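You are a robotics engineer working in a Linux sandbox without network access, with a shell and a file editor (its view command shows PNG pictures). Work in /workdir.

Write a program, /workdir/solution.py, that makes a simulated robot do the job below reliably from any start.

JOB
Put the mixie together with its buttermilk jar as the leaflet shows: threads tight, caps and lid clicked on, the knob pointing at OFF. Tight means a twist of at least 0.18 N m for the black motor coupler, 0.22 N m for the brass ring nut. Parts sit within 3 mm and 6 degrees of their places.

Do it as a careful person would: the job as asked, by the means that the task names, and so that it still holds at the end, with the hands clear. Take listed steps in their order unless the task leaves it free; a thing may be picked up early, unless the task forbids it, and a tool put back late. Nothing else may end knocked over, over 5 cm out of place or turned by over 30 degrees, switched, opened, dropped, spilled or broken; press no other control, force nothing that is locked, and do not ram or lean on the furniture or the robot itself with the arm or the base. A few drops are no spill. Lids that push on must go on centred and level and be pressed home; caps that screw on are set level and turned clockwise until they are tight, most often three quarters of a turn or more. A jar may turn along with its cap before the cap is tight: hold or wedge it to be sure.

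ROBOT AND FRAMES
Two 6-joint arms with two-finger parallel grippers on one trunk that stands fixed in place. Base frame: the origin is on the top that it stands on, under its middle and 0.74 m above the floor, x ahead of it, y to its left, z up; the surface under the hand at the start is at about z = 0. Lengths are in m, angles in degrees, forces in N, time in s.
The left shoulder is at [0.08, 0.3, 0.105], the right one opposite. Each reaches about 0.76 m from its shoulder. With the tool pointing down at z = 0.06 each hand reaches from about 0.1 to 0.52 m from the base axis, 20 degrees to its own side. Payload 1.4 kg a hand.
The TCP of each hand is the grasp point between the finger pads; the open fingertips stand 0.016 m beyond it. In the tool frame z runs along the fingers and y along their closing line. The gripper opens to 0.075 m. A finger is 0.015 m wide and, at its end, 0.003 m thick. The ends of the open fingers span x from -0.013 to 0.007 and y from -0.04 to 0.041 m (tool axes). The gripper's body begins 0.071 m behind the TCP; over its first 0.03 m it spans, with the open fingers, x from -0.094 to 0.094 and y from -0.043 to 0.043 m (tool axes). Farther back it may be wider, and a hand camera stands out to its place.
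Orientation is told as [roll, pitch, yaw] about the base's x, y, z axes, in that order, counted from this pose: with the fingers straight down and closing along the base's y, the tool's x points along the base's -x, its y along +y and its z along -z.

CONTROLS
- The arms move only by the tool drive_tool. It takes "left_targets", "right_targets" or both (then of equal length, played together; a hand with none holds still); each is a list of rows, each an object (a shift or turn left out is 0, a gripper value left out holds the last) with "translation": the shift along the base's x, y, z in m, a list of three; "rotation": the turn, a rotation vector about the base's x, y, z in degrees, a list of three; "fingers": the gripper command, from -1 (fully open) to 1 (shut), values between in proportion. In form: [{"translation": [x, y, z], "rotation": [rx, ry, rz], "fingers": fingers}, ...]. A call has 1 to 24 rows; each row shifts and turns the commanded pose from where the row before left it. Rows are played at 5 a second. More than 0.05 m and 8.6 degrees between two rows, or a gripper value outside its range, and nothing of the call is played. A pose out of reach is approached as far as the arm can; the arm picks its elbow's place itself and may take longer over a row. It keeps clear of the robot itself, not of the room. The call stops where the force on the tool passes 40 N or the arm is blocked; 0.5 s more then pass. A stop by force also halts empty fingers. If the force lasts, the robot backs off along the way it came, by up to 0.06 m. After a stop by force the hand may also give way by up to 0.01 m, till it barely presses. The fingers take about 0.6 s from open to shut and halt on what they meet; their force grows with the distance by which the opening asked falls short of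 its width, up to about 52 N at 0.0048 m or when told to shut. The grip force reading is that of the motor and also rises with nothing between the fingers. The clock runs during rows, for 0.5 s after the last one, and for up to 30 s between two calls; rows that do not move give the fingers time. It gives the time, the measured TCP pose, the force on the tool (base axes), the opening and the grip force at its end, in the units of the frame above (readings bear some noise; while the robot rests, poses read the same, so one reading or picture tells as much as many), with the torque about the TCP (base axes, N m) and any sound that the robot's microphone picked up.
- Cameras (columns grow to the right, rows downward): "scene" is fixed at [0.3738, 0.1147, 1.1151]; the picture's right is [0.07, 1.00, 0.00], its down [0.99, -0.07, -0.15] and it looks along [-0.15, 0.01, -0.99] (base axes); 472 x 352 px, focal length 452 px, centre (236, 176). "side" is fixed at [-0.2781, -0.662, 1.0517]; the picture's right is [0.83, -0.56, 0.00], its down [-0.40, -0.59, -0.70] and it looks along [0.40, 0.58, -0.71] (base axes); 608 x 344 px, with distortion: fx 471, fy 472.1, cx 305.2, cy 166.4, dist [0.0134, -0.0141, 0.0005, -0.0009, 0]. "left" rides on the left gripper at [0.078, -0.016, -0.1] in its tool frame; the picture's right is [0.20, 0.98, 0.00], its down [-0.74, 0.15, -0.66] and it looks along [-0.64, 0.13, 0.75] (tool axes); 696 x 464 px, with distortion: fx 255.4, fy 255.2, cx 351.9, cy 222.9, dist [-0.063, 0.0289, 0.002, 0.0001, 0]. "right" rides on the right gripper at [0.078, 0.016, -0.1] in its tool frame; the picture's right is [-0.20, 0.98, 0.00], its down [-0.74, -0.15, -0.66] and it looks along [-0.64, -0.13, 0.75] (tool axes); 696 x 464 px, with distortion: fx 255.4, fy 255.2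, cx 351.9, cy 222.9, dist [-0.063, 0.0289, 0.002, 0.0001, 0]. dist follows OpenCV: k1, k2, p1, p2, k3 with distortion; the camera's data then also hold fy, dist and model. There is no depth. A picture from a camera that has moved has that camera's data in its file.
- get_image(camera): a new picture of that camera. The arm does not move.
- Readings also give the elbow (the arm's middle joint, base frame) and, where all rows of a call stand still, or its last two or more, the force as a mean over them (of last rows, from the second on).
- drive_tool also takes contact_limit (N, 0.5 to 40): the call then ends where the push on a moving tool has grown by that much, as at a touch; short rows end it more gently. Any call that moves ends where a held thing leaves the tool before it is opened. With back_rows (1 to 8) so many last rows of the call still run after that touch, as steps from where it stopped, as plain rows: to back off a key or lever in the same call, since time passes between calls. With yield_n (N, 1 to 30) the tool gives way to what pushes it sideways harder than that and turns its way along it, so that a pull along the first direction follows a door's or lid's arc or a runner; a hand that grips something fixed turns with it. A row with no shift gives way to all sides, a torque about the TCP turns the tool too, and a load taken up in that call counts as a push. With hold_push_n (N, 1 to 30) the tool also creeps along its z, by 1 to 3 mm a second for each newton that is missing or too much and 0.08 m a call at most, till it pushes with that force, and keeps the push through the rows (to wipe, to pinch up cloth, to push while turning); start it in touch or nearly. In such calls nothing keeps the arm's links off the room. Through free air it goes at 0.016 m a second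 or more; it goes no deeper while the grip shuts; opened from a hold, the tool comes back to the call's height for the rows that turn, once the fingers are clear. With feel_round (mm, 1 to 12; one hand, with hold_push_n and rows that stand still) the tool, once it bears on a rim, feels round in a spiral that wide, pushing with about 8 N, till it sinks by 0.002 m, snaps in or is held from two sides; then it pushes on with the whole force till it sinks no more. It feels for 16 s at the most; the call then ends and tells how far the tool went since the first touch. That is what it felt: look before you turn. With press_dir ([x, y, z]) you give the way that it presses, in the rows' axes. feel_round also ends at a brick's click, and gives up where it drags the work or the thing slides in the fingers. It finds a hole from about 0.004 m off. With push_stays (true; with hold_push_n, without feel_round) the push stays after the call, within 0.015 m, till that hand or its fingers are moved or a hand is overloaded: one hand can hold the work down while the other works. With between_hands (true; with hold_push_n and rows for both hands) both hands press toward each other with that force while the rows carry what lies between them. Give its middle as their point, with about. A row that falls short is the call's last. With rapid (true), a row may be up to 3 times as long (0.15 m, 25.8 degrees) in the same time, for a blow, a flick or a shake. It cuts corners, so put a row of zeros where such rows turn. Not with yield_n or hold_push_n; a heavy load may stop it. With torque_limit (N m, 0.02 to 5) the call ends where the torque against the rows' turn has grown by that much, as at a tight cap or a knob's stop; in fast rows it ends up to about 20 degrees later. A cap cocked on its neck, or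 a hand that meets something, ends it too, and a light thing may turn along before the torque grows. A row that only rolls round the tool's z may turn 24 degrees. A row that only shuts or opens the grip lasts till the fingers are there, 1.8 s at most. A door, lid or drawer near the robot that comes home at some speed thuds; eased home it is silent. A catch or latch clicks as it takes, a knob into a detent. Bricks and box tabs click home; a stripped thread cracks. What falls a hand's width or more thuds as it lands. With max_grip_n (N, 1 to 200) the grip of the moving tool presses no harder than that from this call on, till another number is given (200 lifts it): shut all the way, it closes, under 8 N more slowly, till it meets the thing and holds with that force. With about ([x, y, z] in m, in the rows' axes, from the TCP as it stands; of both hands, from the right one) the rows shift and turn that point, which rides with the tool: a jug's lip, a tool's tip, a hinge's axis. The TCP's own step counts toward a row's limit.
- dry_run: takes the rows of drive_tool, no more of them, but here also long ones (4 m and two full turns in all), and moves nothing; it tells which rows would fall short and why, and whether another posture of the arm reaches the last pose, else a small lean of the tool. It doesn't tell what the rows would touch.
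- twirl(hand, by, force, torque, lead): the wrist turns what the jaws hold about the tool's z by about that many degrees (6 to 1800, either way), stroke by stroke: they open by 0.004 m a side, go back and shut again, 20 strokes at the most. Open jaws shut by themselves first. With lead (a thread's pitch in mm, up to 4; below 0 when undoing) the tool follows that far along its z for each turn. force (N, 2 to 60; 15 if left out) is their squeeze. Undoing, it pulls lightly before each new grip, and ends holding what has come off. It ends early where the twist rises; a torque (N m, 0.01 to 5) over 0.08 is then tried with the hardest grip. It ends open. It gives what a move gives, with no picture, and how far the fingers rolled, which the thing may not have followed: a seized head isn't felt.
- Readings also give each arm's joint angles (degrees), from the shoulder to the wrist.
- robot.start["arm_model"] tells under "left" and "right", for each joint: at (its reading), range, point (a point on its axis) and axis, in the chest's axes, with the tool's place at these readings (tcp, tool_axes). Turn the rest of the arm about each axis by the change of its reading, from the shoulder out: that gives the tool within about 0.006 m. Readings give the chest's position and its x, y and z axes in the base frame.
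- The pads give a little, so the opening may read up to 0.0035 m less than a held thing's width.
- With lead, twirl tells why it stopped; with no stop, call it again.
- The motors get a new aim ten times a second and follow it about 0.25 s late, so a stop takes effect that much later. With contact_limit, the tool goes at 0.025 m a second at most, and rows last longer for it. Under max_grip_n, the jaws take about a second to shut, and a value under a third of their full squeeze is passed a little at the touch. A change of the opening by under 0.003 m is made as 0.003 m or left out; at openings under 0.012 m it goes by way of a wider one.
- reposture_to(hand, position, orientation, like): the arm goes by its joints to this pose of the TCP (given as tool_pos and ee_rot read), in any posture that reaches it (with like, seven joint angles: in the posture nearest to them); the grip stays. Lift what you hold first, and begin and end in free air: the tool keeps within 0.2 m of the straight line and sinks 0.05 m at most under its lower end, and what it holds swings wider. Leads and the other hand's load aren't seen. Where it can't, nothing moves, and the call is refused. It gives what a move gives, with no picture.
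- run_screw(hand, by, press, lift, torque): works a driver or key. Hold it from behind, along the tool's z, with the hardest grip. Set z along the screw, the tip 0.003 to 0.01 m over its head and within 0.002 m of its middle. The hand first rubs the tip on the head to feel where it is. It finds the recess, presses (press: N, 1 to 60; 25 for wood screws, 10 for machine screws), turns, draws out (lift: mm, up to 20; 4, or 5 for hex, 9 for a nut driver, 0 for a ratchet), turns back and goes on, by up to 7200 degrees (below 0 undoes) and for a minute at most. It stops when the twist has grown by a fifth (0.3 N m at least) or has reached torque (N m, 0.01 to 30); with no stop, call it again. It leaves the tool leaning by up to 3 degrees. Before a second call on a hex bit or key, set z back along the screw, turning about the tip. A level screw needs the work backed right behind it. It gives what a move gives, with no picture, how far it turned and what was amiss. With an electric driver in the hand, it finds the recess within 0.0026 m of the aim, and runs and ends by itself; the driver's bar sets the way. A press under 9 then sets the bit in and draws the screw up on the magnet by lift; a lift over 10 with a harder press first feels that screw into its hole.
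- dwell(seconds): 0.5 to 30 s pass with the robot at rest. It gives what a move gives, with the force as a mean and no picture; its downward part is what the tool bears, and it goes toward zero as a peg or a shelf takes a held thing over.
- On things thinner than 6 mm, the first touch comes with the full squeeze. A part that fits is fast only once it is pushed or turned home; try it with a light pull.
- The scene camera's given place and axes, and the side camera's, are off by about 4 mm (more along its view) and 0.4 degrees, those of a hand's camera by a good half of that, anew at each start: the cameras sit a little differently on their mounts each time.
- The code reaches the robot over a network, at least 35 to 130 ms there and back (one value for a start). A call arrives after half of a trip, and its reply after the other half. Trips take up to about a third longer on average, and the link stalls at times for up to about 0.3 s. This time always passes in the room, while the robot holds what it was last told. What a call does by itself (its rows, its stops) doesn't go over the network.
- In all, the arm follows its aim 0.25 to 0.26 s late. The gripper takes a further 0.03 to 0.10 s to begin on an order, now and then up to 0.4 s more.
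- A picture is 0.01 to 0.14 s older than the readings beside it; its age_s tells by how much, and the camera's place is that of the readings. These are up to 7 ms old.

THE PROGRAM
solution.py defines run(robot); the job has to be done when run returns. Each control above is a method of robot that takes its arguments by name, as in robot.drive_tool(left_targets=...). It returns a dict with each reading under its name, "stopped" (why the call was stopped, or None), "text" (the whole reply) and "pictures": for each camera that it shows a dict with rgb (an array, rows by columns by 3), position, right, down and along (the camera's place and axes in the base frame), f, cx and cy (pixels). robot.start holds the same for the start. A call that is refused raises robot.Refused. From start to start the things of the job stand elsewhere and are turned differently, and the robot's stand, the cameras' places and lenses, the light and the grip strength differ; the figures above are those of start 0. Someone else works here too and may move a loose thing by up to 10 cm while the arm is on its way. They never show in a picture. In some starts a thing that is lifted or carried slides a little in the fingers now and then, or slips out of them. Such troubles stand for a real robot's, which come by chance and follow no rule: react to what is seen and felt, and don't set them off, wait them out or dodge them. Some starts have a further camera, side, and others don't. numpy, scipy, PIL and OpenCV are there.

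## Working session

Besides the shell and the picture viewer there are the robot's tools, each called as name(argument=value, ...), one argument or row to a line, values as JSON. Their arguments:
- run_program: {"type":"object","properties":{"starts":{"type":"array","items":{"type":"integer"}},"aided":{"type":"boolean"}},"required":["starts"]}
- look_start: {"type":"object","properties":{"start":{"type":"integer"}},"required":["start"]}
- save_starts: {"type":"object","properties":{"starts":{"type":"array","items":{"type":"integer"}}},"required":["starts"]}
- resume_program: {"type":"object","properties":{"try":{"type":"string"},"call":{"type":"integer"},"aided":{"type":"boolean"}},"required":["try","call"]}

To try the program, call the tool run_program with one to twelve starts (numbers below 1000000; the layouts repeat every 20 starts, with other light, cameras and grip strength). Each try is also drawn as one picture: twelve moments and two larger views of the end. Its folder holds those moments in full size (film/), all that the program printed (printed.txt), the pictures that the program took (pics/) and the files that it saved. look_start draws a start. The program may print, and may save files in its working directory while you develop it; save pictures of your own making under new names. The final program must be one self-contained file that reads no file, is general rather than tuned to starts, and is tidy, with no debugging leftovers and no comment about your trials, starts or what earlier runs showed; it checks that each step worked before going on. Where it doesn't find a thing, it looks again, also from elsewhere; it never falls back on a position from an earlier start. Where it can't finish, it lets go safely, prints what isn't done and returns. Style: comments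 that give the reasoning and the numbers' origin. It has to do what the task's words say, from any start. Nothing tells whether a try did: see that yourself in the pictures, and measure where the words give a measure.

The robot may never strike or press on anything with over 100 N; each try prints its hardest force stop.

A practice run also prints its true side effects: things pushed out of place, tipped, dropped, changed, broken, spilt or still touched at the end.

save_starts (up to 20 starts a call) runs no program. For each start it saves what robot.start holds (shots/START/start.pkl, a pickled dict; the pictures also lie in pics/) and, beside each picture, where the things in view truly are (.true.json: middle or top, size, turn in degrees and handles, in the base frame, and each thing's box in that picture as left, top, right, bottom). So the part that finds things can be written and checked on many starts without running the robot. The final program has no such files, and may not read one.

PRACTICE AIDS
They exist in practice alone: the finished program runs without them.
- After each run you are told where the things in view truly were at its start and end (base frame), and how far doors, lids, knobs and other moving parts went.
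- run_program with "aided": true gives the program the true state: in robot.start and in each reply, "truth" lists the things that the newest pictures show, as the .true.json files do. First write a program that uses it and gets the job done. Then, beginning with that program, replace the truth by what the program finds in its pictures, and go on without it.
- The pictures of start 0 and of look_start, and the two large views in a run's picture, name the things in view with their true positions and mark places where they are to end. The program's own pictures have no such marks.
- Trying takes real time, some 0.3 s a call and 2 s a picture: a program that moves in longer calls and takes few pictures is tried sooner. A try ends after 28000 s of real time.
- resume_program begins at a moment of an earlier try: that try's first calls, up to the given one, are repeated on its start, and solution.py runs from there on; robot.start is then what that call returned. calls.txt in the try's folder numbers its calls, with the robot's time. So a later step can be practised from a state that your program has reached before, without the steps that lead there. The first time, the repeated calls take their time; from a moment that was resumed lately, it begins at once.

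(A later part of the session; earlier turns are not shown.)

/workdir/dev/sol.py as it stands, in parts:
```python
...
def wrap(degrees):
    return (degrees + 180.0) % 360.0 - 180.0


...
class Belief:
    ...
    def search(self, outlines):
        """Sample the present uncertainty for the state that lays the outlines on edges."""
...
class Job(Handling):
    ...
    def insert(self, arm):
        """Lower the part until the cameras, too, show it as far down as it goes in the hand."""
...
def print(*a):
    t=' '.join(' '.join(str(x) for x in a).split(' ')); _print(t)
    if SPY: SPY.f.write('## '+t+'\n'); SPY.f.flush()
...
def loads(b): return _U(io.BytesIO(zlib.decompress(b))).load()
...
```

run_program(
  starts=[279,280,281,282,283,284,286,287,289,290,325,328],
)

```text
start 279: the program ran to its end; ended at 1573 s after 885 calls; force stops 0; side effects: none; picture: runs/060_start279/film.png
truly, at the start (base frame, m): mixie motor middle [0.333, 0.108, 0.059], turned -80.0 degrees; grey drip shield middle [0.242, -0.065, 0.008], turned -90.0 degrees; jar spindle middle [0.242, -0.225, 0.042], turned -90.0 degrees; black jar foot middle [0.243, 0.494, 0.037], turned -94.0 degrees; red seal middle [0.212, 0.321, 0.015], turned -94.0 degrees; steel mixie jar middle [0.407, 0.451, 0.038], turned -94.0 degrees; orange spacer middle [0.302, 0.314, 0.016], turned -94.0 degrees; wavy whipper middle [0.332, -0.16, 0.01], turned -90.0 degrees; black motor coupler middle [0.242, -0.145, 0.014], turned -90.0 degrees; brass ring nut middle [0.332, -0.07, 0.01], turned -90.0 degrees; blue spindle cap middle [0.332, -0.25, 0.013], turned -90.0 degrees; white jar lid middle [0.442, -0.11, 0.018], turned -90.0 degrees; red lid stopper middle [0.447, -0.26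, 0.015], turned -90.0 degrees; speed knob middle [0.397, 0.307, 0.013], turned -94.0 degrees; teal tray middle [0.329, 0.412, 0.011], turned -94.0 degrees; dark green tray middle [0.357, -0.17, 0.007], turned -90.0 degrees
truly, at the end (base frame, m): mixie motor middle [0.333, 0.108, 0.059], turned -80.0 degrees; grey drip shield middle [0.363, 0.114, 0.104], turned -57.0 degrees; black jar foot middle [0.363, 0.111, 0.133], turned 159.0 degrees; red seal middle [0.363, 0.114, 0.145], turned 179.0 degrees; steel mixie jar middle [0.366, 0.092, 0.182], turned -82.0 degrees; orange spacer middle [0.364, 0.113, 0.169], turned -130.0 degrees; black motor coupler middle [0.363, 0.113, 0.117], turned -52.0 degrees; brass ring nut middle [0.364, 0.113, 0.157], turned -77.0 degrees; blue spindle cap middle [0.364, 0.113, 0.194], turned -59.0 degrees; white jar lid middle [0.363, 0.113, 0.224], turned -75.0 degrees; red lid stopper middle [0.363, 0.113, 0.24], turned -8.0 degrees; speed knob middle [0.251, 0.095, 0.051], turned -80.0 degrees; dishcloth middle [0.156, -0.497, 0.019], its own corners [[0.114, -0.474, 0.001], [0.111, -0.553, 0.007], [0.253, -0.544, 0.002], [0.3, -0.422, 0.001]], 27% lying open; teal tray middle [0.329, 0.412, 0.011], turned -94.0 degrees; dark green tray middle [0.357, -0.17, 0.007], turned -90.0 degrees
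The mixie is put together.

start 280: the program ran to its end; ended at 1500 s after 828 calls; force stops 0; side effects: none; picture: runs/060_start280/film.png
truly, at the start (base frame, m): mixie motor middle [0.332, 0.091, 0.059], turned -88.0 degrees; grey drip shield middle [0.242, -0.065, 0.008], turned -90.0 degrees; jar spindle middle [0.242, -0.225, 0.042], turned -90.0 degrees; black jar foot middle [0.242, 0.464, 0.037], turned -90.0 degrees; red seal middle [0.224, 0.29, 0.015], turned -90.0 degrees; steel mixie jar middle [0.41, 0.432, 0.038], turned -90.0 degrees; orange spacer middle [0.314, 0.289, 0.016], turned -90.0 degrees; wavy whipper middle [0.332, -0.16, 0.01], turned -90.0 degrees; black motor coupler middle [0.242, -0.145, 0.014], turned -90.0 degrees; brass ring nut middle [0.332, -0.07, 0.01], turned -90.0 degrees; blue spindle cap middle [0.332, -0.25, 0.013], turned -90.0 degrees; white jar lid middle [0.442, -0.11, 0.018], turned -90.0 degrees; red lid stopper middle [0.447, -0.26, 0.015], turned -90.0 degrees; speed knob middle [0.409, 0.289, 0.013], turned -90.0 degrees; teal tray middle [0.334, 0.389, 0.011], turned -90.0 degrees; dark green tray middle [0.357, -0.17, 0.007], turned -90.0 degrees
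truly, at the end (base frame, m): mixie motor middle [0.332, 0.091, 0.059], turned -88.0 degrees; grey drip shield middle [0.361, 0.093, 0.104], turned -61.0 degrees; jar spindle middle [0.362, 0.092, 0.157], turned -56.0 degrees; black jar foot middle [0.361, 0.09, 0.133], turned 151.0 degrees; red seal middle [0.362, 0.092, 0.145], turned -152.0 degrees; steel mixie jar middle [0.361, 0.071, 0.182], turned -88.0 degrees; orange spacer middle [0.362, 0.092, 0.169], turned -119.0 degrees; wavy whipper middle [0.362, 0.092, 0.179], turned -62.0 degrees; black motor coupler middle [0.362, 0.092, 0.117], turned -55.0 degrees; brass ring nut middle [0.362, 0.092, 0.157], turned -110.0 degrees; white jar lid middle [0.361, 0.092, 0.224], turned -92.0 degrees; red lid stopper middle [0.361, 0.092, 0.24], turned -16.0 degrees; speed knob middle [0.249, 0.088, 0.051], turned -88.0 degrees; dishcloth middle [0.156, -0.497, 0.019], its own corners [[0.114, -0.474, 0.001], [0.111, -0.553, 0.007], [0.253, -0.544, 0.002], [0.3, -0.422, 0.001]], 27% lying open; teal tray middle [0.334, 0.389, 0.011], turned -90.0 degrees; dark green tray middle [0.357, -0.17, 0.007], turned -90.0 degrees
The mixie is put together.

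start 281: the program ran to its end; ended at 1427 s after 805 calls; force stops 0; side effects: none; picture: runs/060_start281/film.png
truly, at the start (base frame, m): mixie motor middle [0.301, 0.121, 0.059], turned -87.0 degrees; grey drip shield middle [0.226, -0.063, 0.008], turned -91.0 degrees; jar spindle middle [0.224, -0.223, 0.042], turned -91.0 degrees; black jar foot middle [0.257, 0.502, 0.037], turned -95.0 degrees; red seal middle [0.224, 0.33, 0.015], turned -95.0 degrees; steel mixie jar middle [0.421, 0.455, 0.038], turned -95.0 degrees; orange spacer middle [0.313, 0.321, 0.016], turned -95.0 degrees; wavy whipper middle [0.315, -0.159, 0.01], turned -91.0 degrees; black motor coupler middle [0.225, -0.143, 0.014], turned -91.0 degrees; brass ring nut middle [0.316, -0.069, 0.01], turned -91.0 degrees; blue spindle cap middle [0.314, -0.249, 0.013], turned -91.0 degrees; white jar lid middle [0.426, -0.111, 0.018], turned -91.0 degrees; red lid stopper middle [0.428, -0.261, 0.015], turned -91.0 degrees; speed knob middle [0.408, 0.312, 0.013], turned -95.0 degrees; teal tray middle [0.342, 0.419, 0.011], turned -95.0 degrees; dark green tray middle [0.34, -0.17, 0.007], turned -91.0 degrees
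truly, at the end (base frame, m): mixie motor middle [0.301, 0.121, 0.059], turned -87.0 degrees; grey drip shield middle [0.33, 0.123, 0.104], turned -57.0 degrees; black jar foot middle [0.329, 0.12, 0.133], turned 153.0 degrees; red seal middle [0.33, 0.123, 0.145], turned -172.0 degrees; steel mixie jar middle [0.33, 0.1, 0.182], turned -89.0 degrees; orange spacer middle [0.331, 0.122, 0.169], turned -135.0 degrees; wavy whipper middle [0.331, 0.122, 0.179], turned -58.0 degrees; black motor coupler middle [0.331, 0.123, 0.117], turned -51.0 degrees; brass ring nut middle [0.331, 0.122, 0.157], turned -78.0 degrees; blue spindle cap middle [0.331, 0.122, 0.194], turned -60.0 degrees; white jar lid middle [0.33, 0.122, 0.224], turned -77.0 degrees; red lid stopper middle [0.33, 0.122, 0.24], turned -7.0 degrees; speed knob middle [0.218, 0.116, 0.051], turned -86.0 degrees; dishcloth middle [0.156, -0.497, 0.019], its own corners [[0.114, -0.474, 0.001], [0.111, -0.553, 0.007], [0.253, -0.544, 0.002], [0.3, -0.422, 0.001]], 27% lying open; teal tray middle [0.342, 0.419, 0.011], turned -95.0 degrees; dark green tray middle [0.34, -0.17, 0.007], turned -91.0 degrees
The mixie is put together.

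start 282: the program ran to its end; ended at 1679 s after 944 calls; force stops 0; side effects: none; picture: runs/060_start282/film.png
truly, at the start (base frame, m): mixie motor middle [0.311, 0.114, 0.059], turned -99.0 degrees; grey drip shield middle [0.238, -0.062, 0.008], turned -91.0 degrees; jar spindle middle [0.235, -0.222, 0.042], turned -91.0 degrees; black jar foot middle [0.232, 0.497, 0.037], turned -87.0 degrees; red seal middle [0.225, 0.321, 0.015], turned -87.0 degrees; steel mixie jar middle [0.401, 0.476, 0.038], turned -87.0 degrees; orange spacer middle [0.315, 0.326, 0.016], turned -87.0 degrees; wavy whipper middle [0.326, -0.158, 0.01], turned -91.0 degrees; black motor coupler middle [0.237, -0.142, 0.014], turned -91.0 degrees; brass ring nut middle [0.328, -0.069, 0.01], turned -91.0 degrees; blue spindle cap middle [0.325, -0.248, 0.013], turned -91.0 degrees; white jar lid middle [0.437, -0.111, 0.018], turned -91.0 degrees; red lid stopper middle [0.439, -0.261, 0.015], turned -91.0 degrees; speed knob middle [0.41, 0.332, 0.013], turned -87.0 degrees; dark green tray middle [0.351, -0.169, 0.007], turned -91.0 degrees; teal tray middle [0.329, 0.427, 0.011], turned -87.0 degrees
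truly, at the end (base frame, m): mixie motor middle [0.311, 0.114, 0.059], turned -99.0 degrees; grey drip shield middle [0.34, 0.11, 0.104], turned -62.0 degrees; black jar foot middle [0.339, 0.106, 0.133], turned 141.0 degrees; red seal middle [0.34, 0.108, 0.145], turned -159.0 degrees; steel mixie jar middle [0.337, 0.087, 0.182], turned -99.0 degrees; orange spacer middle [0.341, 0.108, 0.169], turned -135.0 degrees; black motor coupler middle [0.341, 0.109, 0.117], turned -45.0 degrees; brass ring nut middle [0.34, 0.108, 0.157], turned -79.0 degrees; blue spindle cap middle [0.34, 0.109, 0.194], turned -66.0 degrees; white jar lid middle [0.34, 0.108, 0.224], turned -92.0 degrees; red lid stopper middle [0.34, 0.108, 0.24], turned -14.0 degrees; speed knob middle [0.229, 0.127, 0.051], turned -99.0 degrees; dishcloth middle [0.156, -0.497, 0.019], its own corners [[0.114, -0.474, 0.001], [0.111, -0.553, 0.007], [0.253, -0.544, 0.002], [0.3, -0.422, 0.001]], 27% lying open; teal tray middle [0.329, 0.427, 0.011], turned -87.0 degrees; dark green tray middle [0.351, -0.169, 0.007], turned -91.0 degrees
cap: the cap was moved
knob: the left arm fell short of a pose
The mixie is put together.

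start 283: the program ran to its end; ended at 1600 s after 872 calls; force stops 0; side effects: none; picture: runs/060_start283/film.png
truly, at the start (base frame, m): mixie motor middle [0.305, 0.099, 0.059], turned -90.0 degrees; grey drip shield middle [0.238, -0.063, 0.008], turned -93.0 degrees; jar spindle middle [0.23, -0.222, 0.042], turned -93.0 degrees; black jar foot middle [0.233, 0.467, 0.037], turned -91.0 degrees; red seal middle [0.213, 0.292, 0.015], turned -91.0 degrees; steel mixie jar middle [0.4, 0.433, 0.038], turned -91.0 degrees; orange spacer middle [0.303, 0.291, 0.016], turned -91.0 degrees; wavy whipper middle [0.323, -0.162, 0.01], turned -93.0 degrees; black motor coupler middle [0.234, -0.142, 0.014], turned -93.0 degrees; brass ring nut middle [0.327, -0.072, 0.01], turned -93.0 degrees; blue spindle cap middle [0.318, -0.252, 0.013], turned -93.0 degrees; white jar lid middle [0.435, -0.118, 0.018], turned -93.0 degrees; red lid stopper middle [0.433, -0.268, 0.015], turned -93.0 degrees; speed knob middle [0.398, 0.289, 0.013], turned -91.0 degrees; teal tray middle [0.324, 0.39, 0.011], turned -91.0 degrees; dark green tray middle [0.347, -0.173, 0.007], turned -93.0 degrees
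truly, at the end (base frame, m): mixie motor middle [0.305, 0.099, 0.059], turned -90.0 degrees; grey drip shield middle [0.335, 0.1, 0.104], turned -64.0 degrees; jar spindle middle [0.335, 0.099, 0.157], turned -60.0 degrees; black jar foot middle [0.334, 0.097, 0.133], turned 150.0 degrees; red seal middle [0.335, 0.099, 0.145], turned -154.0 degrees; steel mixie jar middle [0.334, 0.078, 0.182], turned -91.0 degrees; orange spacer middle [0.335, 0.099, 0.169], turned -124.0 degrees; wavy whipper middle [0.335, 0.099, 0.179], turned -60.0 degrees; black motor coupler middle [0.335, 0.099, 0.117], turned -71.0 degrees; brass ring nut middle [0.336, 0.099, 0.157], turned -83.0 degrees; blue spindle cap middle [0.335, 0.099, 0.194], turned -64.0 degrees; white jar lid middle [0.334, 0.099, 0.224], turned -97.0 degrees; red lid stopper middle [0.334, 0.099, 0.24], turned -17.0 degrees; speed knob middle [0.222, 0.098, 0.051], turned -90.0 degrees; dishcloth middle [0.156, -0.497, 0.019], its own corners [[0.114, -0.474, 0.001], [0.111, -0.553, 0.007], [0.253, -0.544, 0.002], [0.3, -0.422, 0.001]], 27% lying open; teal tray middle [0.324, 0.39, 0.011], turned -91.0 degrees
jar: the jar is not home
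The mixie is put together.

start 284: the program ran to its end; ended at 1721 s after 981 calls; force stops 0; side effects: none; picture: runs/060_start284/film.png
truly, at the start (base frame, m): mixie motor middle [0.282, 0.096, 0.059], turned -93.0 degrees; grey drip shield middle [0.242, -0.065, 0.008], turned -90.0 degrees; jar spindle middle [0.242, -0.225, 0.042], turned -90.0 degrees; black jar foot middle [0.218, 0.475, 0.037], turned -82.0 degrees; red seal middle [0.224, 0.299, 0.015], turned -82.0 degrees; steel mixie jar middle [0.388, 0.467, 0.038], turned -82.0 degrees; orange spacer middle [0.313, 0.311, 0.016], turned -82.0 degrees; wavy whipper middle [0.332, -0.16, 0.01], turned -90.0 degrees; black motor coupler middle [0.242, -0.145, 0.014], turned -90.0 degrees; brass ring nut middle [0.332, -0.07, 0.01], turned -90.0 degrees; blue spindle cap middle [0.332, -0.25, 0.013], turned -90.0 degrees; white jar lid middle [0.442, -0.11, 0.018], turned -90.0 degrees; red lid stopper middle [0.447, -0.26, 0.015], turned -90.0 degrees; speed knob middle [0.407, 0.324, 0.013], turned -82.0 degrees; dark green tray middle [0.357, -0.17, 0.007], turned -90.0 degrees; teal tray middle [0.32, 0.413, 0.011], turned -82.0 degrees
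truly, at the end (base frame, m): mixie motor middle [0.282, 0.096, 0.059], turned -93.0 degrees; grey drip shield middle [0.312, 0.095, 0.104], turned -65.0 degrees; black jar foot middle [0.311, 0.092, 0.133], turned 146.0 degrees; red seal middle [0.313, 0.094, 0.145], turned -151.0 degrees; steel mixie jar middle [0.311, 0.072, 0.182], turned -93.0 degrees; orange spacer middle [0.313, 0.095, 0.169], turned -123.0 degrees; wavy whipper middle [0.313, 0.095, 0.179], turned -68.0 degrees; black motor coupler middle [0.312, 0.095, 0.117], turned -30.0 degrees; brass ring nut middle [0.312, 0.095, 0.157], turned -98.0 degrees; blue spindle cap middle [0.312, 0.094, 0.194], turned -66.0 degrees; white jar lid middle [0.312, 0.094, 0.224], turned -96.0 degrees; red lid stopper middle [0.312, 0.094, 0.24], turned -40.0 degrees; speed knob middle [0.2, 0.101, 0.051], turned -92.0 degrees; dishcloth middle [0.156, -0.497, 0.019], its own corners [[0.114, -0.474, 0.001], [0.111, -0.553, 0.007], [0.253, -0.544, 0.002], [0.3, -0.422, 0.001]], 27% lying open; teal tray middle [0.319, 0.413, 0.011], turned -82.0 degrees; dark green tray middle [0.357, -0.17, 0.007], turned -90.0 degrees
jar: the jar was moved
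nut: the jar has left its place
knob: the knob is not where it was
The mixie is put together.

start 286: the program ran to its end; ended at 1521 s after 874 calls; force stops 0; side effects: none; picture: runs/060_start286/film.png
truly, at the start (base frame, m): mixie motor middle [0.322, 0.113, 0.059], turned -90.0 degrees; grey drip shield middle [0.236, -0.061, 0.008], turned -90.0 degrees; jar spindle middle [0.237, -0.221, 0.042], turned -90.0 degrees; black jar foot middle [0.23, 0.46, 0.037], turned -91.0 degrees; red seal middle [0.21, 0.285, 0.015], turned -91.0 degrees; steel mixie jar middle [0.397, 0.426, 0.038], turned -91.0 degrees; orange spacer middle [0.3, 0.283, 0.016], turned -91.0 degrees; wavy whipper middle [0.326, -0.156, 0.01], turned -90.0 degrees; black motor coupler middle [0.236, -0.141, 0.014], turned -90.0 degrees; brass ring nut middle [0.326, -0.066, 0.01], turned -90.0 degrees; blue spindle cap middle [0.327, -0.246, 0.013], turned -90.0 degrees; white jar lid middle [0.436, -0.105, 0.018], turned -90.0 degrees; red lid stopper middle [0.442, -0.255, 0.015], turned -90.0 degrees; speed knob middle [0.395, 0.282, 0.013], turned -91.0 degrees; teal tray middle [0.321, 0.383, 0.011], turned -91.0 degrees; dark green tray middle [0.351, -0.166, 0.007], turned -90.0 degrees
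truly, at the end (base frame, m): mixie motor middle [0.322, 0.113, 0.059], turned -90.0 degrees; grey drip shield middle [0.353, 0.113, 0.104], turned -57.0 degrees; jar spindle middle [0.352, 0.113, 0.157], turned -50.0 degrees; black jar foot middle [0.35, 0.111, 0.133], turned 150.0 degrees; red seal middle [0.351, 0.114, 0.145], turned -150.0 degrees; steel mixie jar middle [0.351, 0.093, 0.182], turned -92.0 degrees; orange spacer middle [0.351, 0.113, 0.169], turned -109.0 degrees; wavy whipper middle [0.351, 0.113, 0.179], turned -61.0 degrees; black motor coupler middle [0.352, 0.113, 0.117], turned -39.0 degrees; brass ring nut middle [0.352, 0.113, 0.157], turned -79.0 degrees; blue spindle cap middle [0.351, 0.113, 0.194], turned -57.0 degrees; white jar lid middle [0.352, 0.114, 0.224], turned -88.0 degrees; red lid stopper middle [0.352, 0.114, 0.24], turned -8.0 degrees; speed knob middle [0.239, 0.114, 0.051], turned -91.0 degrees; dishcloth middle [0.156, -0.497, 0.019], its own corners [[0.114, -0.474, 0.001], [0.111, -0.553, 0.007], [0.253, -0.544, 0.002], [0.3, -0.422, 0.001]], 27% lying open; teal tray middle [0.321, 0.383, 0.011], turned -91.0 degrees
whipper: the whipper was moved
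The mixie is put together.

start 287: the program ran to its end; ended at 1562 s after 890 calls; force stops 0; side effects: none; picture: runs/060_start287/film.png
truly, at the start (base frame, m): mixie motor middle [0.3, 0.111, 0.059], turned -100.0 degrees; grey drip shield middle [0.229, -0.061, 0.008], turned -90.0 degrees; jar spindle middle [0.228, -0.221, 0.042], turned -90.0 degrees; black jar foot middle [0.24, 0.521, 0.037], turned -101.0 degrees; red seal middle [0.19, 0.352, 0.015], turned -101.0 degrees; steel mixie jar middle [0.398, 0.459, 0.038], turned -101.0 degrees; orange spacer middle [0.278, 0.335, 0.016], turned -101.0 degrees; wavy whipper middle [0.319, -0.156, 0.01], turned -90.0 degrees; black motor coupler middle [0.229, -0.141, 0.014], turned -90.0 degrees; brass ring nut middle [0.319, -0.066, 0.01], turned -90.0 degrees; blue spindle cap middle [0.318, -0.246, 0.013], turned -90.0 degrees; white jar lid middle [0.429, -0.107, 0.018], turned -90.0 degrees; red lid stopper middle [0.433, -0.257, 0.015], turned -90.0 degrees; speed knob middle [0.372, 0.317, 0.013], turned -101.0 degrees; dark green tray middle [0.344, -0.167, 0.007], turned -90.0 degrees; teal tray middle [0.317, 0.43, 0.011], turned -101.0 degrees
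truly, at the end (base frame, m): mixie motor middle [0.3, 0.111, 0.059], turned -100.0 degrees; grey drip shield middle [0.329, 0.106, 0.104], turned -60.0 degrees; jar spindle middle [0.329, 0.106, 0.157], turned -51.0 degrees; black jar foot middle [0.327, 0.104, 0.133], turned 139.0 degrees; red seal middle [0.328, 0.106, 0.145], turned 153.0 degrees; steel mixie jar middle [0.324, 0.085, 0.182], turned -99.0 degrees; orange spacer middle [0.329, 0.106, 0.169], turned -149.0 degrees; wavy whipper middle [0.329, 0.105, 0.179], turned -61.0 degrees; black motor coupler middle [0.329, 0.106, 0.117], turned -69.0 degrees; brass ring nut middle [0.328, 0.105, 0.157], turned -80.0 degrees; blue spindle cap middle [0.329, 0.106, 0.194], turned -56.0 degrees; white jar lid middle [0.328, 0.106, 0.224], turned -93.0 degrees; red lid stopper middle [0.328, 0.106, 0.24], turned -12.0 degrees; speed knob middle [0.218, 0.126, 0.051], turned -103.0 degrees; dishcloth middle [0.156, -0.497, 0.019], its own corners [[0.114, -0.474, 0.001], [0.111, -0.553, 0.007], [0.253, -0.544, 0.002], [0.3, -0.422, 0.001]], 27% lying open; teal tray middle [0.317, 0.43, 0.011], turned -101.0 degrees
jar: the jar is not home
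The mixie is put together.

start 289: the program ran to its end; ended at 1462 s after 834 calls; force stops 0; side effects: none; picture: runs/060_start289/film.png
truly, at the start (base frame, m): mixie motor middle [0.277, 0.11, 0.059], turned -92.0 degrees; grey drip shield middle [0.242, -0.065, 0.008], turned -90.0 degrees; jar spindle middle [0.242, -0.225, 0.042], turned -90.0 degrees; black jar foot middle [0.227, 0.48, 0.037], turned -85.0 degrees; red seal middle [0.223, 0.304, 0.015], turned -85.0 degrees; steel mixie jar middle [0.396, 0.462, 0.038], turned -85.0 degrees; orange spacer middle [0.313, 0.311, 0.016], turned -85.0 degrees; wavy whipper middle [0.332, -0.16, 0.01], turned -90.0 degrees; black motor coupler middle [0.242, -0.145, 0.014], turned -90.0 degrees; brass ring nut middle [0.332, -0.07, 0.01], turned -90.0 degrees; blue spindle cap middle [0.332, -0.25, 0.013], turned -90.0 degrees; white jar lid middle [0.442, -0.11, 0.018], turned -90.0 degrees; red lid stopper middle [0.447, -0.26, 0.015], turned -90.0 degrees; speed knob middle [0.408, 0.318, 0.013], turned -85.0 degrees; teal tray middle [0.325, 0.412, 0.011], turned -85.0 degrees; dark green tray middle [0.357, -0.17, 0.007], turned -90.0 degrees
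truly, at the end (base frame, m): mixie motor middle [0.277, 0.11, 0.059], turned -92.0 degrees; grey drip shield middle [0.307, 0.11, 0.104], turned -59.0 degrees; jar spindle middle [0.307, 0.109, 0.157], turned -60.0 degrees; black jar foot middle [0.306, 0.106, 0.133], turned 148.0 degrees; red seal middle [0.306, 0.109, 0.145], turned -156.0 degrees; steel mixie jar middle [0.306, 0.086, 0.182], turned -92.0 degrees; orange spacer middle [0.307, 0.109, 0.169], turned -125.0 degrees; wavy whipper middle [0.307, 0.109, 0.179], turned -62.0 degrees; black motor coupler middle [0.307, 0.109, 0.117], turned -58.0 degrees; brass ring nut middle [0.307, 0.108, 0.157], turned -97.0 degrees; blue spindle cap middle [0.307, 0.109, 0.194], turned -64.0 degrees; white jar lid middle [0.307, 0.107, 0.224], turned -82.0 degrees; red lid stopper middle [0.307, 0.107, 0.24], turned -36.0 degrees; speed knob middle [0.194, 0.113, 0.051], turned -93.0 degrees; dishcloth middle [0.156, -0.497, 0.019], its own corners [[0.114, -0.474, 0.001], [0.111, -0.553, 0.007], [0.253, -0.544, 0.002], [0.3, -0.422, 0.001]], 27% lying open; teal tray middle [0.325, 0.412, 0.011], turned -85.0 degrees
shield: the shield was moved
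The mixie is put together.

start 290: the program ran to its end; ended at 1532 s after 879 calls; force stops 0; side effects: none; picture: runs/060_start290/film.png
truly, at the start (base frame, m): mixie motor middle [0.292, 0.101, 0.059], turned -84.0 degrees; grey drip shield middle [0.242, -0.065, 0.008], turned -90.0 degrees; jar spindle middle [0.242, -0.225, 0.042], turned -90.0 degrees; black jar foot middle [0.243, 0.489, 0.037], turned -89.0 degrees; red seal middle [0.23, 0.314, 0.015], turned -89.0 degrees; steel mixie jar middle [0.411, 0.462, 0.038], turned -89.0 degrees; orange spacer middle [0.32, 0.316, 0.016], turned -89.0 degrees; wavy whipper middle [0.332, -0.16, 0.01], turned -90.0 degrees; black motor coupler middle [0.242, -0.145, 0.014], turned -90.0 degrees; brass ring nut middle [0.332, -0.07, 0.01], turned -90.0 degrees; blue spindle cap middle [0.332, -0.25, 0.013], turned -90.0 degrees; white jar lid middle [0.442, -0.11, 0.018], turned -90.0 degrees; red lid stopper middle [0.447, -0.26, 0.015], turned -90.0 degrees; speed knob middle [0.415, 0.319, 0.013], turned -89.0 degrees; teal tray middle [0.337, 0.417, 0.011], turned -89.0 degrees; dark green tray middle [0.357, -0.17, 0.007], turned -90.0 degrees
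truly, at the end (base frame, m): mixie motor middle [0.292, 0.101, 0.059], turned -84.0 degrees; grey drip shield middle [0.322, 0.104, 0.104], turned -62.0 degrees; jar spindle middle [0.322, 0.104, 0.157], turned -55.0 degrees; black jar foot middle [0.32, 0.101, 0.133], turned 155.0 degrees; red seal middle [0.321, 0.104, 0.145], turned -163.0 degrees; steel mixie jar middle [0.323, 0.083, 0.182], turned -84.0 degrees; orange spacer middle [0.322, 0.104, 0.169], turned -129.0 degrees; wavy whipper middle [0.322, 0.104, 0.179], turned -63.0 degrees; black motor coupler middle [0.322, 0.104, 0.117], turned -44.0 degrees; brass ring nut middle [0.321, 0.104, 0.157], turned -95.0 degrees; blue spindle cap middle [0.322, 0.104, 0.194], turned -63.0 degrees; white jar lid middle [0.321, 0.104, 0.224], turned -96.0 degrees; red lid stopper middle [0.321, 0.104, 0.24], turned -39.0 degrees; speed knob middle [0.21, 0.092, 0.051], turned -84.0 degrees; dishcloth middle [0.156, -0.497, 0.019], its own corners [[0.114, -0.474, 0.001], [0.111, -0.553, 0.007], [0.253, -0.544, 0.002], [0.3, -0.422, 0.001]], 27% lying open; teal tray middle [0.337, 0.417, 0.011], turned -89.0 degrees
The mixie is put together.

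start 325: the program ran to its end; ended at 1535 s after 884 calls; force stops 0; side effects: none; picture: runs/060_start325/film.png
truly, at the start (base frame, m): mixie motor middle [0.27, 0.007, 0.059], turned -95.0 degrees; grey drip shield middle [0.236, -0.159, 0.008], turned -92.0 degrees; jar spindle middle [0.231, -0.319, 0.042], turned -92.0 degrees; black jar foot middle [0.24, 0.357, 0.037], turned -92.0 degrees; red seal middle [0.217, 0.183, 0.015], turned -92.0 degrees; steel mixie jar middle [0.406, 0.321, 0.038], turned -92.0 degrees; orange spacer middle [0.307, 0.18, 0.016], turned -92.0 degrees; wavy whipper middle [0.323, -0.257, 0.01], turned -92.0 degrees; black motor coupler middle [0.234, -0.239, 0.014], turned -92.0 degrees; brass ring nut middle [0.326, -0.167, 0.01], turned -92.0 degrees; blue spindle cap middle [0.32, -0.347, 0.013], turned -92.0 degrees; white jar lid middle [0.435, -0.21, 0.018], turned -92.0 degrees; red lid stopper middle [0.435, -0.36, 0.015], turned -92.0 degrees; speed knob middle [0.402, 0.178, 0.013], turned -92.0 degrees; dark green tray middle [0.348, -0.268, 0.007], turned -92.0 degrees; teal tray middle [0.33, 0.28, 0.011], turned -92.0 degrees
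truly, at the end (base frame, m): mixie motor middle [0.215, 0.015, 0.059], turned -94.0 degrees; grey drip shield middle [0.246, 0.013, 0.104], turned -95.0 degrees; jar spindle middle [0.245, 0.013, 0.157], turned 13.0 degrees; black jar foot middle [0.244, 0.011, 0.133], turned 146.0 degrees; red seal middle [0.245, 0.014, 0.145], turned -127.0 degrees; steel mixie jar middle [0.243, -0.009, 0.182], turned -94.0 degrees; orange spacer middle [0.245, 0.013, 0.169], turned -125.0 degrees; wavy whipper middle [0.245, 0.013, 0.179], turned -42.0 degrees; blue spindle cap middle [0.245, 0.013, 0.194], turned -18.0 degrees; white jar lid middle [0.244, 0.012, 0.224], turned -45.0 degrees; red lid stopper middle [0.244, 0.012, 0.24], turned -20.0 degrees; speed knob middle [0.133, 0.021, 0.051], turned -95.0 degrees; dishcloth middle [0.156, -0.597, 0.019], its own corners [[0.114, -0.574, 0.001], [0.111, -0.653, 0.007], [0.253, -0.644, 0.002], [0.3, -0.522, 0.001]], 27% lying open; teal tray middle [0.33, 0.28, 0.011], turned -92.0 degrees; dark green tray middle [0.348, -0.268, 0.007], turned -92.0 degrees
knob: the right arm fell short of a pose
The mixie is put together.

start 328: the program ran to its end; ended at 1478 s after 879 calls; force stops 0; side effects: none; picture: runs/060_start328/film.png
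truly, at the start (base frame, m): mixie motor middle [0.287, 0.0, 0.059], turned -89.0 degrees; grey drip shield middle [0.226, -0.17, 0.008], turned -87.0 degrees; jar spindle middle [0.235, -0.329, 0.042], turned -87.0 degrees; black jar foot middle [0.212, 0.348, 0.037], turned -81.0 degrees; red seal middle [0.221, 0.172, 0.015], turned -81.0 degrees; steel mixie jar middle [0.383, 0.342, 0.038], turned -81.0 degrees; orange spacer middle [0.31, 0.185, 0.016], turned -81.0 degrees; wavy whipper middle [0.321, -0.26, 0.01], turned -87.0 degrees; black motor coupler middle [0.23, -0.25, 0.014], turned -87.0 degrees; brass ring nut middle [0.316, -0.17, 0.01], turned -87.0 degrees; blue spindle cap middle [0.326, -0.35, 0.013], turned -87.0 degrees; white jar lid middle [0.428, -0.204, 0.018], turned -87.0 degrees; red lid stopper middle [0.441, -0.353, 0.015], turned -87.0 degrees; speed knob middle [0.404, 0.2, 0.013], turned -81.0 degrees; dark green tray middle [0.346, -0.268, 0.007], turned -87.0 degrees; teal tray middle [0.315, 0.287, 0.011], turned -81.0 degrees
truly, at the end (base frame, m): mixie motor middle [0.287, 0.0, 0.059], turned -89.0 degrees; jar spindle middle [0.317, 0.0, 0.157], turned -17.0 degrees; black jar foot middle [0.319, 0.0, 0.133], turned -90.0 degrees; red seal middle [0.315, 0.0, 0.145], turned -95.0 degrees; steel mixie jar middle [0.316, -0.021, 0.182], turned -89.0 degrees; orange spacer middle [0.316, 0.0, 0.169], turned -108.0 degrees; wavy whipper middle [0.316, 0.0, 0.179], turned -48.0 degrees; black motor coupler middle [0.317, 0.0, 0.117], turned -38.0 degrees; brass ring nut middle [0.316, 0.0, 0.157], turned -132.0 degrees; blue spindle cap middle [0.317, 0.0, 0.194], turned -26.0 degrees; white jar lid middle [0.316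, 0.0, 0.224], turned -54.0 degrees; red lid stopper middle [0.316, 0.0, 0.24], turned -30.0 degrees; speed knob middle [0.204, -0.002, 0.051], turned -89.0 degrees; dishcloth middle [0.156, -0.597, 0.019], its own corners [[0.114, -0.574, 0.001], [0.111, -0.653, 0.007], [0.253, -0.644, 0.002], [0.3, -0.522, 0.001]], 27% lying open; teal tray middle [0.315, 0.287, 0.011], turned -81.0 degrees; dark green tray middle [0.347, -0.268, 0.007], turned -87.0 degrees
The mixie is put together.
```

```bash
cd /workdir; head -5 runs/060_start284/calls.txt; sed -n 120,135p runs/060_start284/calls.txt; ls runs/060_start284/pics | wc -l; ls runs/060_start284/pics | head -5; ls runs/056_start264 | head -20; cat dev/jd.py; cat dev/harness.py | head -80
```

```text
1 1.4 s drive_tool
2 2.8 s drive_tool
3 4.8 s drive_tool
4 4.9 s get_image
5 8.7 s drive_tool
120 209.8 s get_image
121 209.9 s get_image
122 212.3 s drive_tool
123 213.9 s drive_tool
124 216.3 s drive_tool
125 217.8 s drive_tool
126 221.2 s drive_tool
127 222.8 s drive_tool
128 224.3 s drive_tool
129 224.4 s get_image
130 224.4 s get_image
131 228.1 s drive_tool
132 229.3 s drive_tool
133 233.1 s drive_tool
134 234.8 s drive_tool
135 234.9 s get_image
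650
000_left.json
000_left.png
000_right.json
000_right.png
000_scene.json
calls.log
calls.txt
film
film.png
looks.pkl
pics
printed.txt
solution.py
state_110.bin
state_119.bin
state_229.bin
state_262.bin
state_267.bin
state_27.bin
state_271.bin
state_304.bin
state_320.bin
state_324.bin
state_351.bin
state_376.bin
import sys,glob,re; sys.path.insert(0,'/workdir/dev')
from ov import *
for d in sorted(sum((glob.glob(f'runs/{r}*') for r in sys.argv[1:]),[])):
    L=open(d+'/calls.log').read(); o=[]
    for t,n in re.findall(r'CHECKPOINT ([a-z ]+?) (\d+) t',L):
        if t in ('nut','nut down','spacer','end') or t=='jar' and o:
            b,tr,_=loads(open(f'{d}/state_{n}.bin','rb').read())
            o.append(f"{t.replace(' ','_')}:{b.twist('jar'):.1f}/{wrap(tr['jar']['yaw']-tr['motor']['yaw']):.0f}"+(b.parts['nut'].parent.side[0] if t=='nut down' else ''))
    print(d[5:],' '.join(o))


# ======== DEV HARNESS
import pickle, time, zlib, base64, os, traceback, sys, io
np.set_printoptions(suppress=True, linewidth=200, precision=1)
FULL = {'mixie motor':'motor','grey drip shield':'shield','jar spindle':'spindle','black jar foot':'foot','red seal':'seal','steel mixie jar':'jar','orange spacer':'spacer','wavy whipper':'whipper','black motor coupler':'coupler','brass ring nut':'nut','blue spindle cap':'cap','white jar lid':'lid','red lid stopper':'stopper','speed knob':'knob'}
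def true_pose(t):
    n=FULL[t['name']]; R=turn(Z,t['yaw']+90)
    off={'motor':[.03,0,0],'foot':[-.0027,0,0],'jar':[0,.0213,0]}.get(n,[0,0,0])
    return Pose(R,np.r_[t['centre'][:2],t['foot_top_z'][0]]+R@off)
STD=('mean force','time','tool_pos','ee_rot','wrist_force','ft_torque','finger_gap','grip_force','joint angles','elbow','chest','joints allow')
class Spy:
    def __init__(s,r): s.r=r; s.start=r.start; s.Refused=r.Refused; s.n=0; s.saved=-1; s.truth={}; s.note(r.start); s.f=open('calls.log','w'); s.t=0
    def note(s,o):
        for t in o.get('truth') or []:
            if t['name'] in FULL: s.truth[FULL[t['name']]]=t
    def __getattr__(s,name):
        def f(**kw):
            o=getattr(s.r,name)(**kw); s.n+=1; s.note(o)
            if name=='get_image': s.last=o['pictures'][kw['camera']]; s.f.write(f"{s.n} image {kw['camera']}\n"); return o
            h=kw.get('hand') or ('right' if 'right_targets' in kw else 'left'); rows=kw.get(h+'_targets',[]); s.t=o.get('time',s.t)
            tr=sum((np.array(r.get('translation',[0,0,0])) for r in rows),np.zeros(3))*1e3; ro=sum((np.array(r.get('rotation',[0,0,0])) for r in rows),np.zeros(3))
            ex=' | '.join(l for l in o['text'].split('\n') if not any(k in l.split(':')[0] for k in STD))
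            s.line=f"{s.n} t{o.get('time')} {name[:5]} {h[0]} n{len(rows)} {tr} {ro} { {k:v for k,v in kw.items() if 'targets' not in k} or ''} {[round(r['fingers'],2) for r in rows if 'fingers' in r] or ''} -> {np.array(o.get(h+'_tool_pos',0))*1e3} {o.get(h+'_ee_rot')} F{o.get(h+'_wrist_force')} T{o.get(h+'_ft_torque')} g{o.get(h+'_finger_gap',0)*1e3:.1f}/{o.get(h+'_grip_force')} {ex}"
            s.line=' '.join(s.line.split()).replace('[ ','[').replace(' ]',']').replace(', ',' ')
            s.f.write(s.line+'\n'); s.f.flush()
            return o
        return f
_print=print
def print(*a):
    t=' '.join(' '.join(str(x) for x in a).split(' ')); _print(t)
    if SPY: SPY.f.write('## '+t+'\n'); SPY.f.flush()
def dbg(*a):
    if SPY: SPY.f.write('#  '+' '.join(' '.join(str(x) for x in a).split())+'\n'); SPY.f.flush()
    else: _print(*a)
SPY=None
class _P(pickle.Pickler):
    def persistent_id(s,o):
        if isinstance(o,type) and globals().get(o.__name__) is o and o.__module__==__name__: return o.__name__
        if isinstance(o,Spy): return 'SPY'
        if isinstance(o,Picture): return 'NONE'
NONE=None
class _U(pickle.Unpickler):
    def persistent_load(s,k): return globals()[k]
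def dumps(o):
    f=io.BytesIO(); _P(f).dump(o); return zlib.compress(f.getvalue(),1)
def loads(b): return _U(io.BytesIO(zlib.decompress(b))).load()
def tilt(p): return np.degrees(p.R[:2,2])
def show(b,n):
    p=b.parts[n].pose(); s=f'{n} {p.p*1e3} tilt{tilt(p)} yaw {heading(p.R[:,0]):.1f}'
    if 'motor' in b.parts and n!='motor' and p.p[2]>.035: s+=f" rel {(b.parts['motor'].pose().inv()@p).p*1e3}"
    t=SPY.truth.get(n) if SPY else None
    if t: s+=f" TRUE {true_pose(t).p*1e3} top {t['foot_top_z'][1]*1e3:.0f} tilt {t['tilt']} yaw {wrap(t['yaw']+90)}"
    return s
_snap=Bench.snap
def snap(s,arm):
    p=_snap(s,arm); d=dict(SPY.last); d['rgb']=cv2.imencode('.png',d['rgb'])[1].tobytes(); p.raw=(arm.side,d); return p
Bench.snap=snap
_fit=Belief.fit
def fit(s,pictures,bodies,solids,*a,**k):
    if not SPY or s is not BENCH.belief: return _fit(s,pictures,bodies,solids,*a,**k)
    new=SPY.saved!=SPY.n; SPY.saved=SPY.n; pre=new and dumps(BENCH); t=time.process_time()
    r=_fit(s,pictures,bodies,solids,*a,**k)
    with open('looks.pkl','ab') as f: new and pickle.dump(dict(n=SPY.n,pre=pre,pics=[p.raw for p in pictures],names=[b.name for b in bodies],truth=dict(SPY.truth)),f)
    dbg('look' if new else 'relook',SPY.n,f'{time.process_time()-t:.1f}s',' '.join(f'{n[:4]}:{v:.2f}' for n,v in r.items()),'|',show(BENCH,bodies[0].name) if bodies else '')
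    return r
Belief.fit=fit
def checkpoint(b,tag):
    open(f'state_{SPY.n}.bin','wb').write(dumps((b,SPY.truth,SPY.n))); dbg('CHECKPOINT',tag,SPY.n,'t',SPY.t,'real',round(time.time()-T0))
def begin(robot,cls):
    global SPY,BENCH,T0
    T0=time.time(); SPY=Spy(robot)
    if STATE:
        BENCH,tr,SPY.n=loads(base64.b64decode(STATE)); SPY.truth={**tr,**SPY.truth}; BENCH.__class__=cls; refresh(BENCH); BENCH.pictures=[]; BENCH.agreement={}
    else: BENCH=cls(SPY)
    return BENCH
def _add(b,n,pose,sd): b.parts[n]=Body(b.belief,n,SHAPES[n],None,pose,sd)
Bench.add=_add
_run=run
def run(robot):
```

View /workdir/runs/060_start280/film.png

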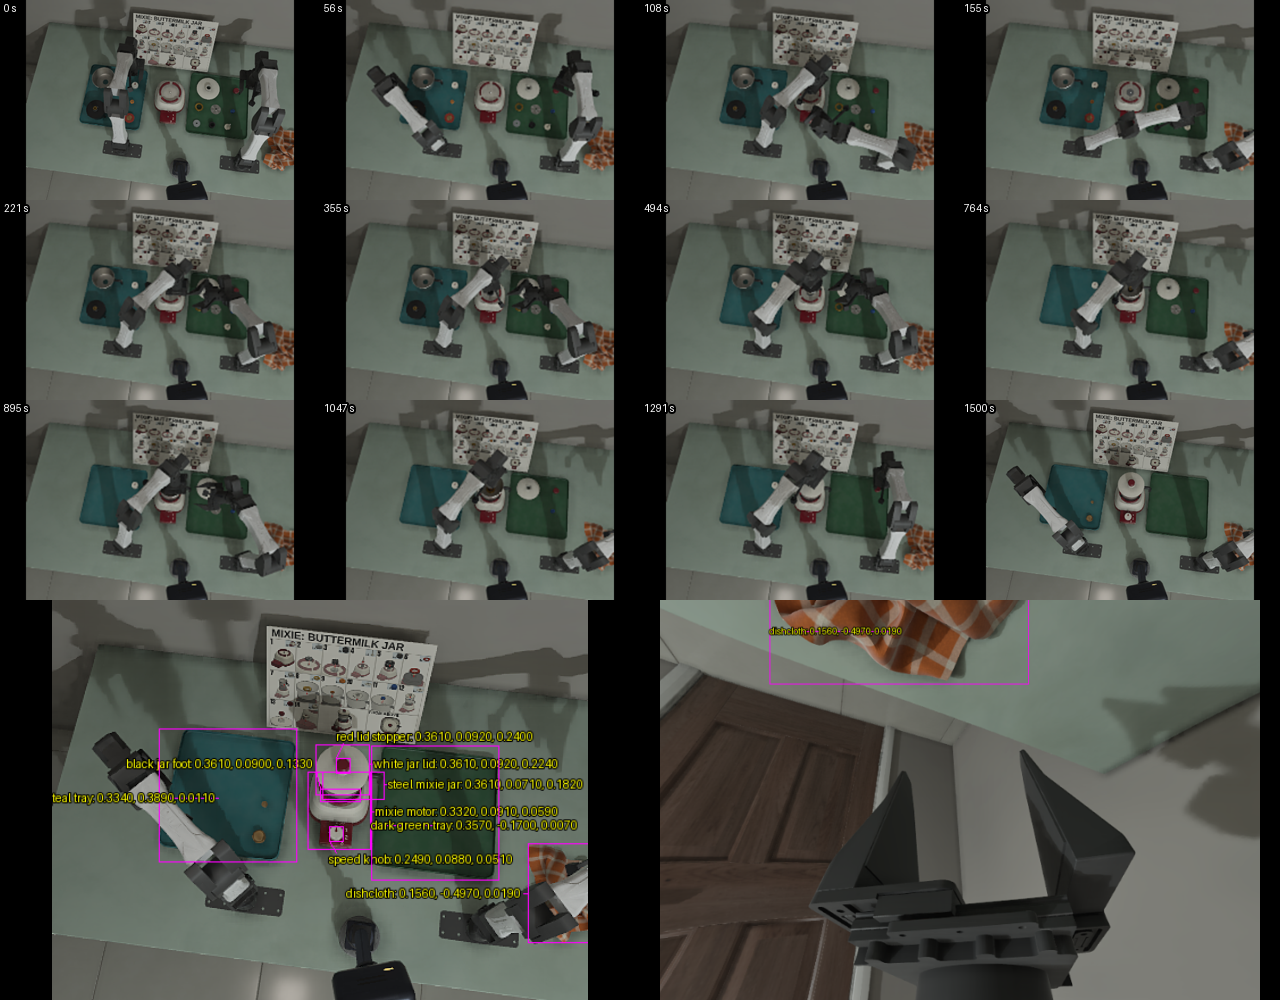

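```bash
cd /workdir && ls runs/060_start280/pics | grep png | tail -100 | tr '\n' ' '; cat runs/060_start280/pics/$(ls runs/060_start280/pics | grep json | tail -1); echo; cat > dev/cq.py <<'EOF'
import sys,glob,re; sys.path.insert(0,'/workdir/dev')
from ov import *
for d in sorted(glob.glob('runs/056*')):
    L=open(d+'/calls.log').read()
    cp=re.findall(r'CHECKPOINT ([a-z ]+?) (\d+) t',L)
    n0=[int(n) for t,n in cp if t=='coupler down']; n1=[int(n) for t,n in cp if t=='spindle'][0]
    y=[]
    for n in n0[-1:]+[n1]:
        b,tr,_=loads(open(f'{d}/state_{n}.bin','rb').read()); y.append(round(wrap(tr['coupler']['yaw']-tr['motor']['yaw'])))
    T=[]
    for l in L.split('\n'):
        m=re.match(r'(\d+) t',l)
        if m and n1-22<int(m[1])<n1 and ('torque_limit' in l or '48' in l.split('->')[0].split('{')[-1] and 'max_grip' in l):
            T.append(re.search(r'T\[(\S+) (\S+) (\S+)\]',l)[3]+('*' if 'stopped' in l else ''))
    print(d[5:],'down/end',y,T)
EOF
cat src/p*.py dev/harness.py > dev/sol.py; python3 dev/cq.py
```

```text
574_left.png 576_left.png 578_left.png 586_left.png 588_left.png 590_left.png 591_right.png 593_left.png 594_right.png 601_left.png 602_right.png 609_left.png 610_right.png 613_left.png 614_right.png 618_left.png 620_left.png 622_left.png 629_left.png 632_left.png 635_left.png 636_right.png 638_left.png 639_right.png 645_left.png 646_right.png 652_left.png 653_right.png 656_left.png 657_right.png 661_left.png 663_left.png 665_left.png 674_left.png 677_left.png 680_left.png 681_right.png 683_left.png 684_right.png 690_left.png 691_right.png 700_left.png 701_right.png 705_left.png 706_right.png 710_left.png 712_left.png 714_left.png 722_left.png 724_left.png 727_left.png 728_right.png 730_left.png 731_right.png 737_left.png 738_right.png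 744_left.png 745_right.png 756_left.png 757_right.png 760_left.png 761_right.png 763_right.png 765_right.png 767_right.png 775_right.png 777_right.png 781_right.png 785_left.png 787_left.png 789_left.png 794_left.png 796_left.png 799_left.png 800_right.png 802_left.png 803_right.png 808_left.png 809_right.png 822_left.png 823_right.png 826_left.png 827_right.png 831_left.png 834_left.png 836_left.png 838_left.png 840_left.png 847_left.png 850_left.png 853_left.png 854_right.png 856_left.png 857_right.png 861_left.png 862_right.png 873_left.png 874_right.png 877_left.png 878_right.png {"position": [0.1167, -0.0413, 0.1581], "right": [0.5215, 0.5533, 0.6495], "down": [0.4158, -0.8295, 0.3729], "along": [0.745, 0.0756, -0.6627], "f": 255.4, "cx": 351.9, "cy": 222.9, "fy": 255.2, "dist": [-0.063, 0.0289, 0.002, 0.0001, 0], "model": "radial", "age_s": 0.03}
056_start249 down/end [46, 47] ['-0.07*', '0.09', '0.3', '0.42', '0.46', '-0.19*', '0.07', '0.33', '0.46']
056_start259 down/end [30, 27] ['-0.08*', '0.12', '0.38', '0.38', '0.41', '0.5', '-0.13*', '0.15', '0.39', '0.48']
056_start260 down/end [38, 36] ['-0.09*', '0.06', '0.34', '0.38', '0.45', '0.0*', '0.26', '0.43', '0.62']
056_start261 down/end [47, 47] ['-0.13*', '0.16', '0.44', '0.39', '0.45', '0.45', '0.66', '-0.3*', '0.02', '0.14', '0.48']
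056_start262 down/end [55, 44] ['-0.04*', '0.2', '0.46', '-0.07*', '0.14', '0.32', '0.62']
056_start263 down/end [43, 44] ['-0.12*', '0.0', '0.3', '0.45', '-0.15*', '0.25', '0.39', '0.43', '0.56']
056_start264 down/end [45, 50] ['0.0*', '0.13', '0.48', '-0.2*', '0.09', '0.33', '0.52']
056_start265 down/end [67, 52] ['-0.14*', '0.2', '0.47', '-0.1*', '0.14', '0.5']
056_start266 down/end [50, 38] ['-0.07*', '0.12', '0.36', '0.53', '-0.12*', '0.15', '0.46']
056_start267 down/end [63, 51] ['-0.02*', '0.06', '0.38', '0.4', '0.41', '0.51', '-0.06*', '0.27', '0.48']
056_start285 down/end [72, 58] ['-0.08*', '0.07', '0.42', '0.45', '-0.02*', '0.0', '0.33', '0.35', '0.45']
056_start288 down/end [34, 24] ['0.0*', '0.1', '0.55', '0.02*', '0.32', '0.4', '0.47']
```

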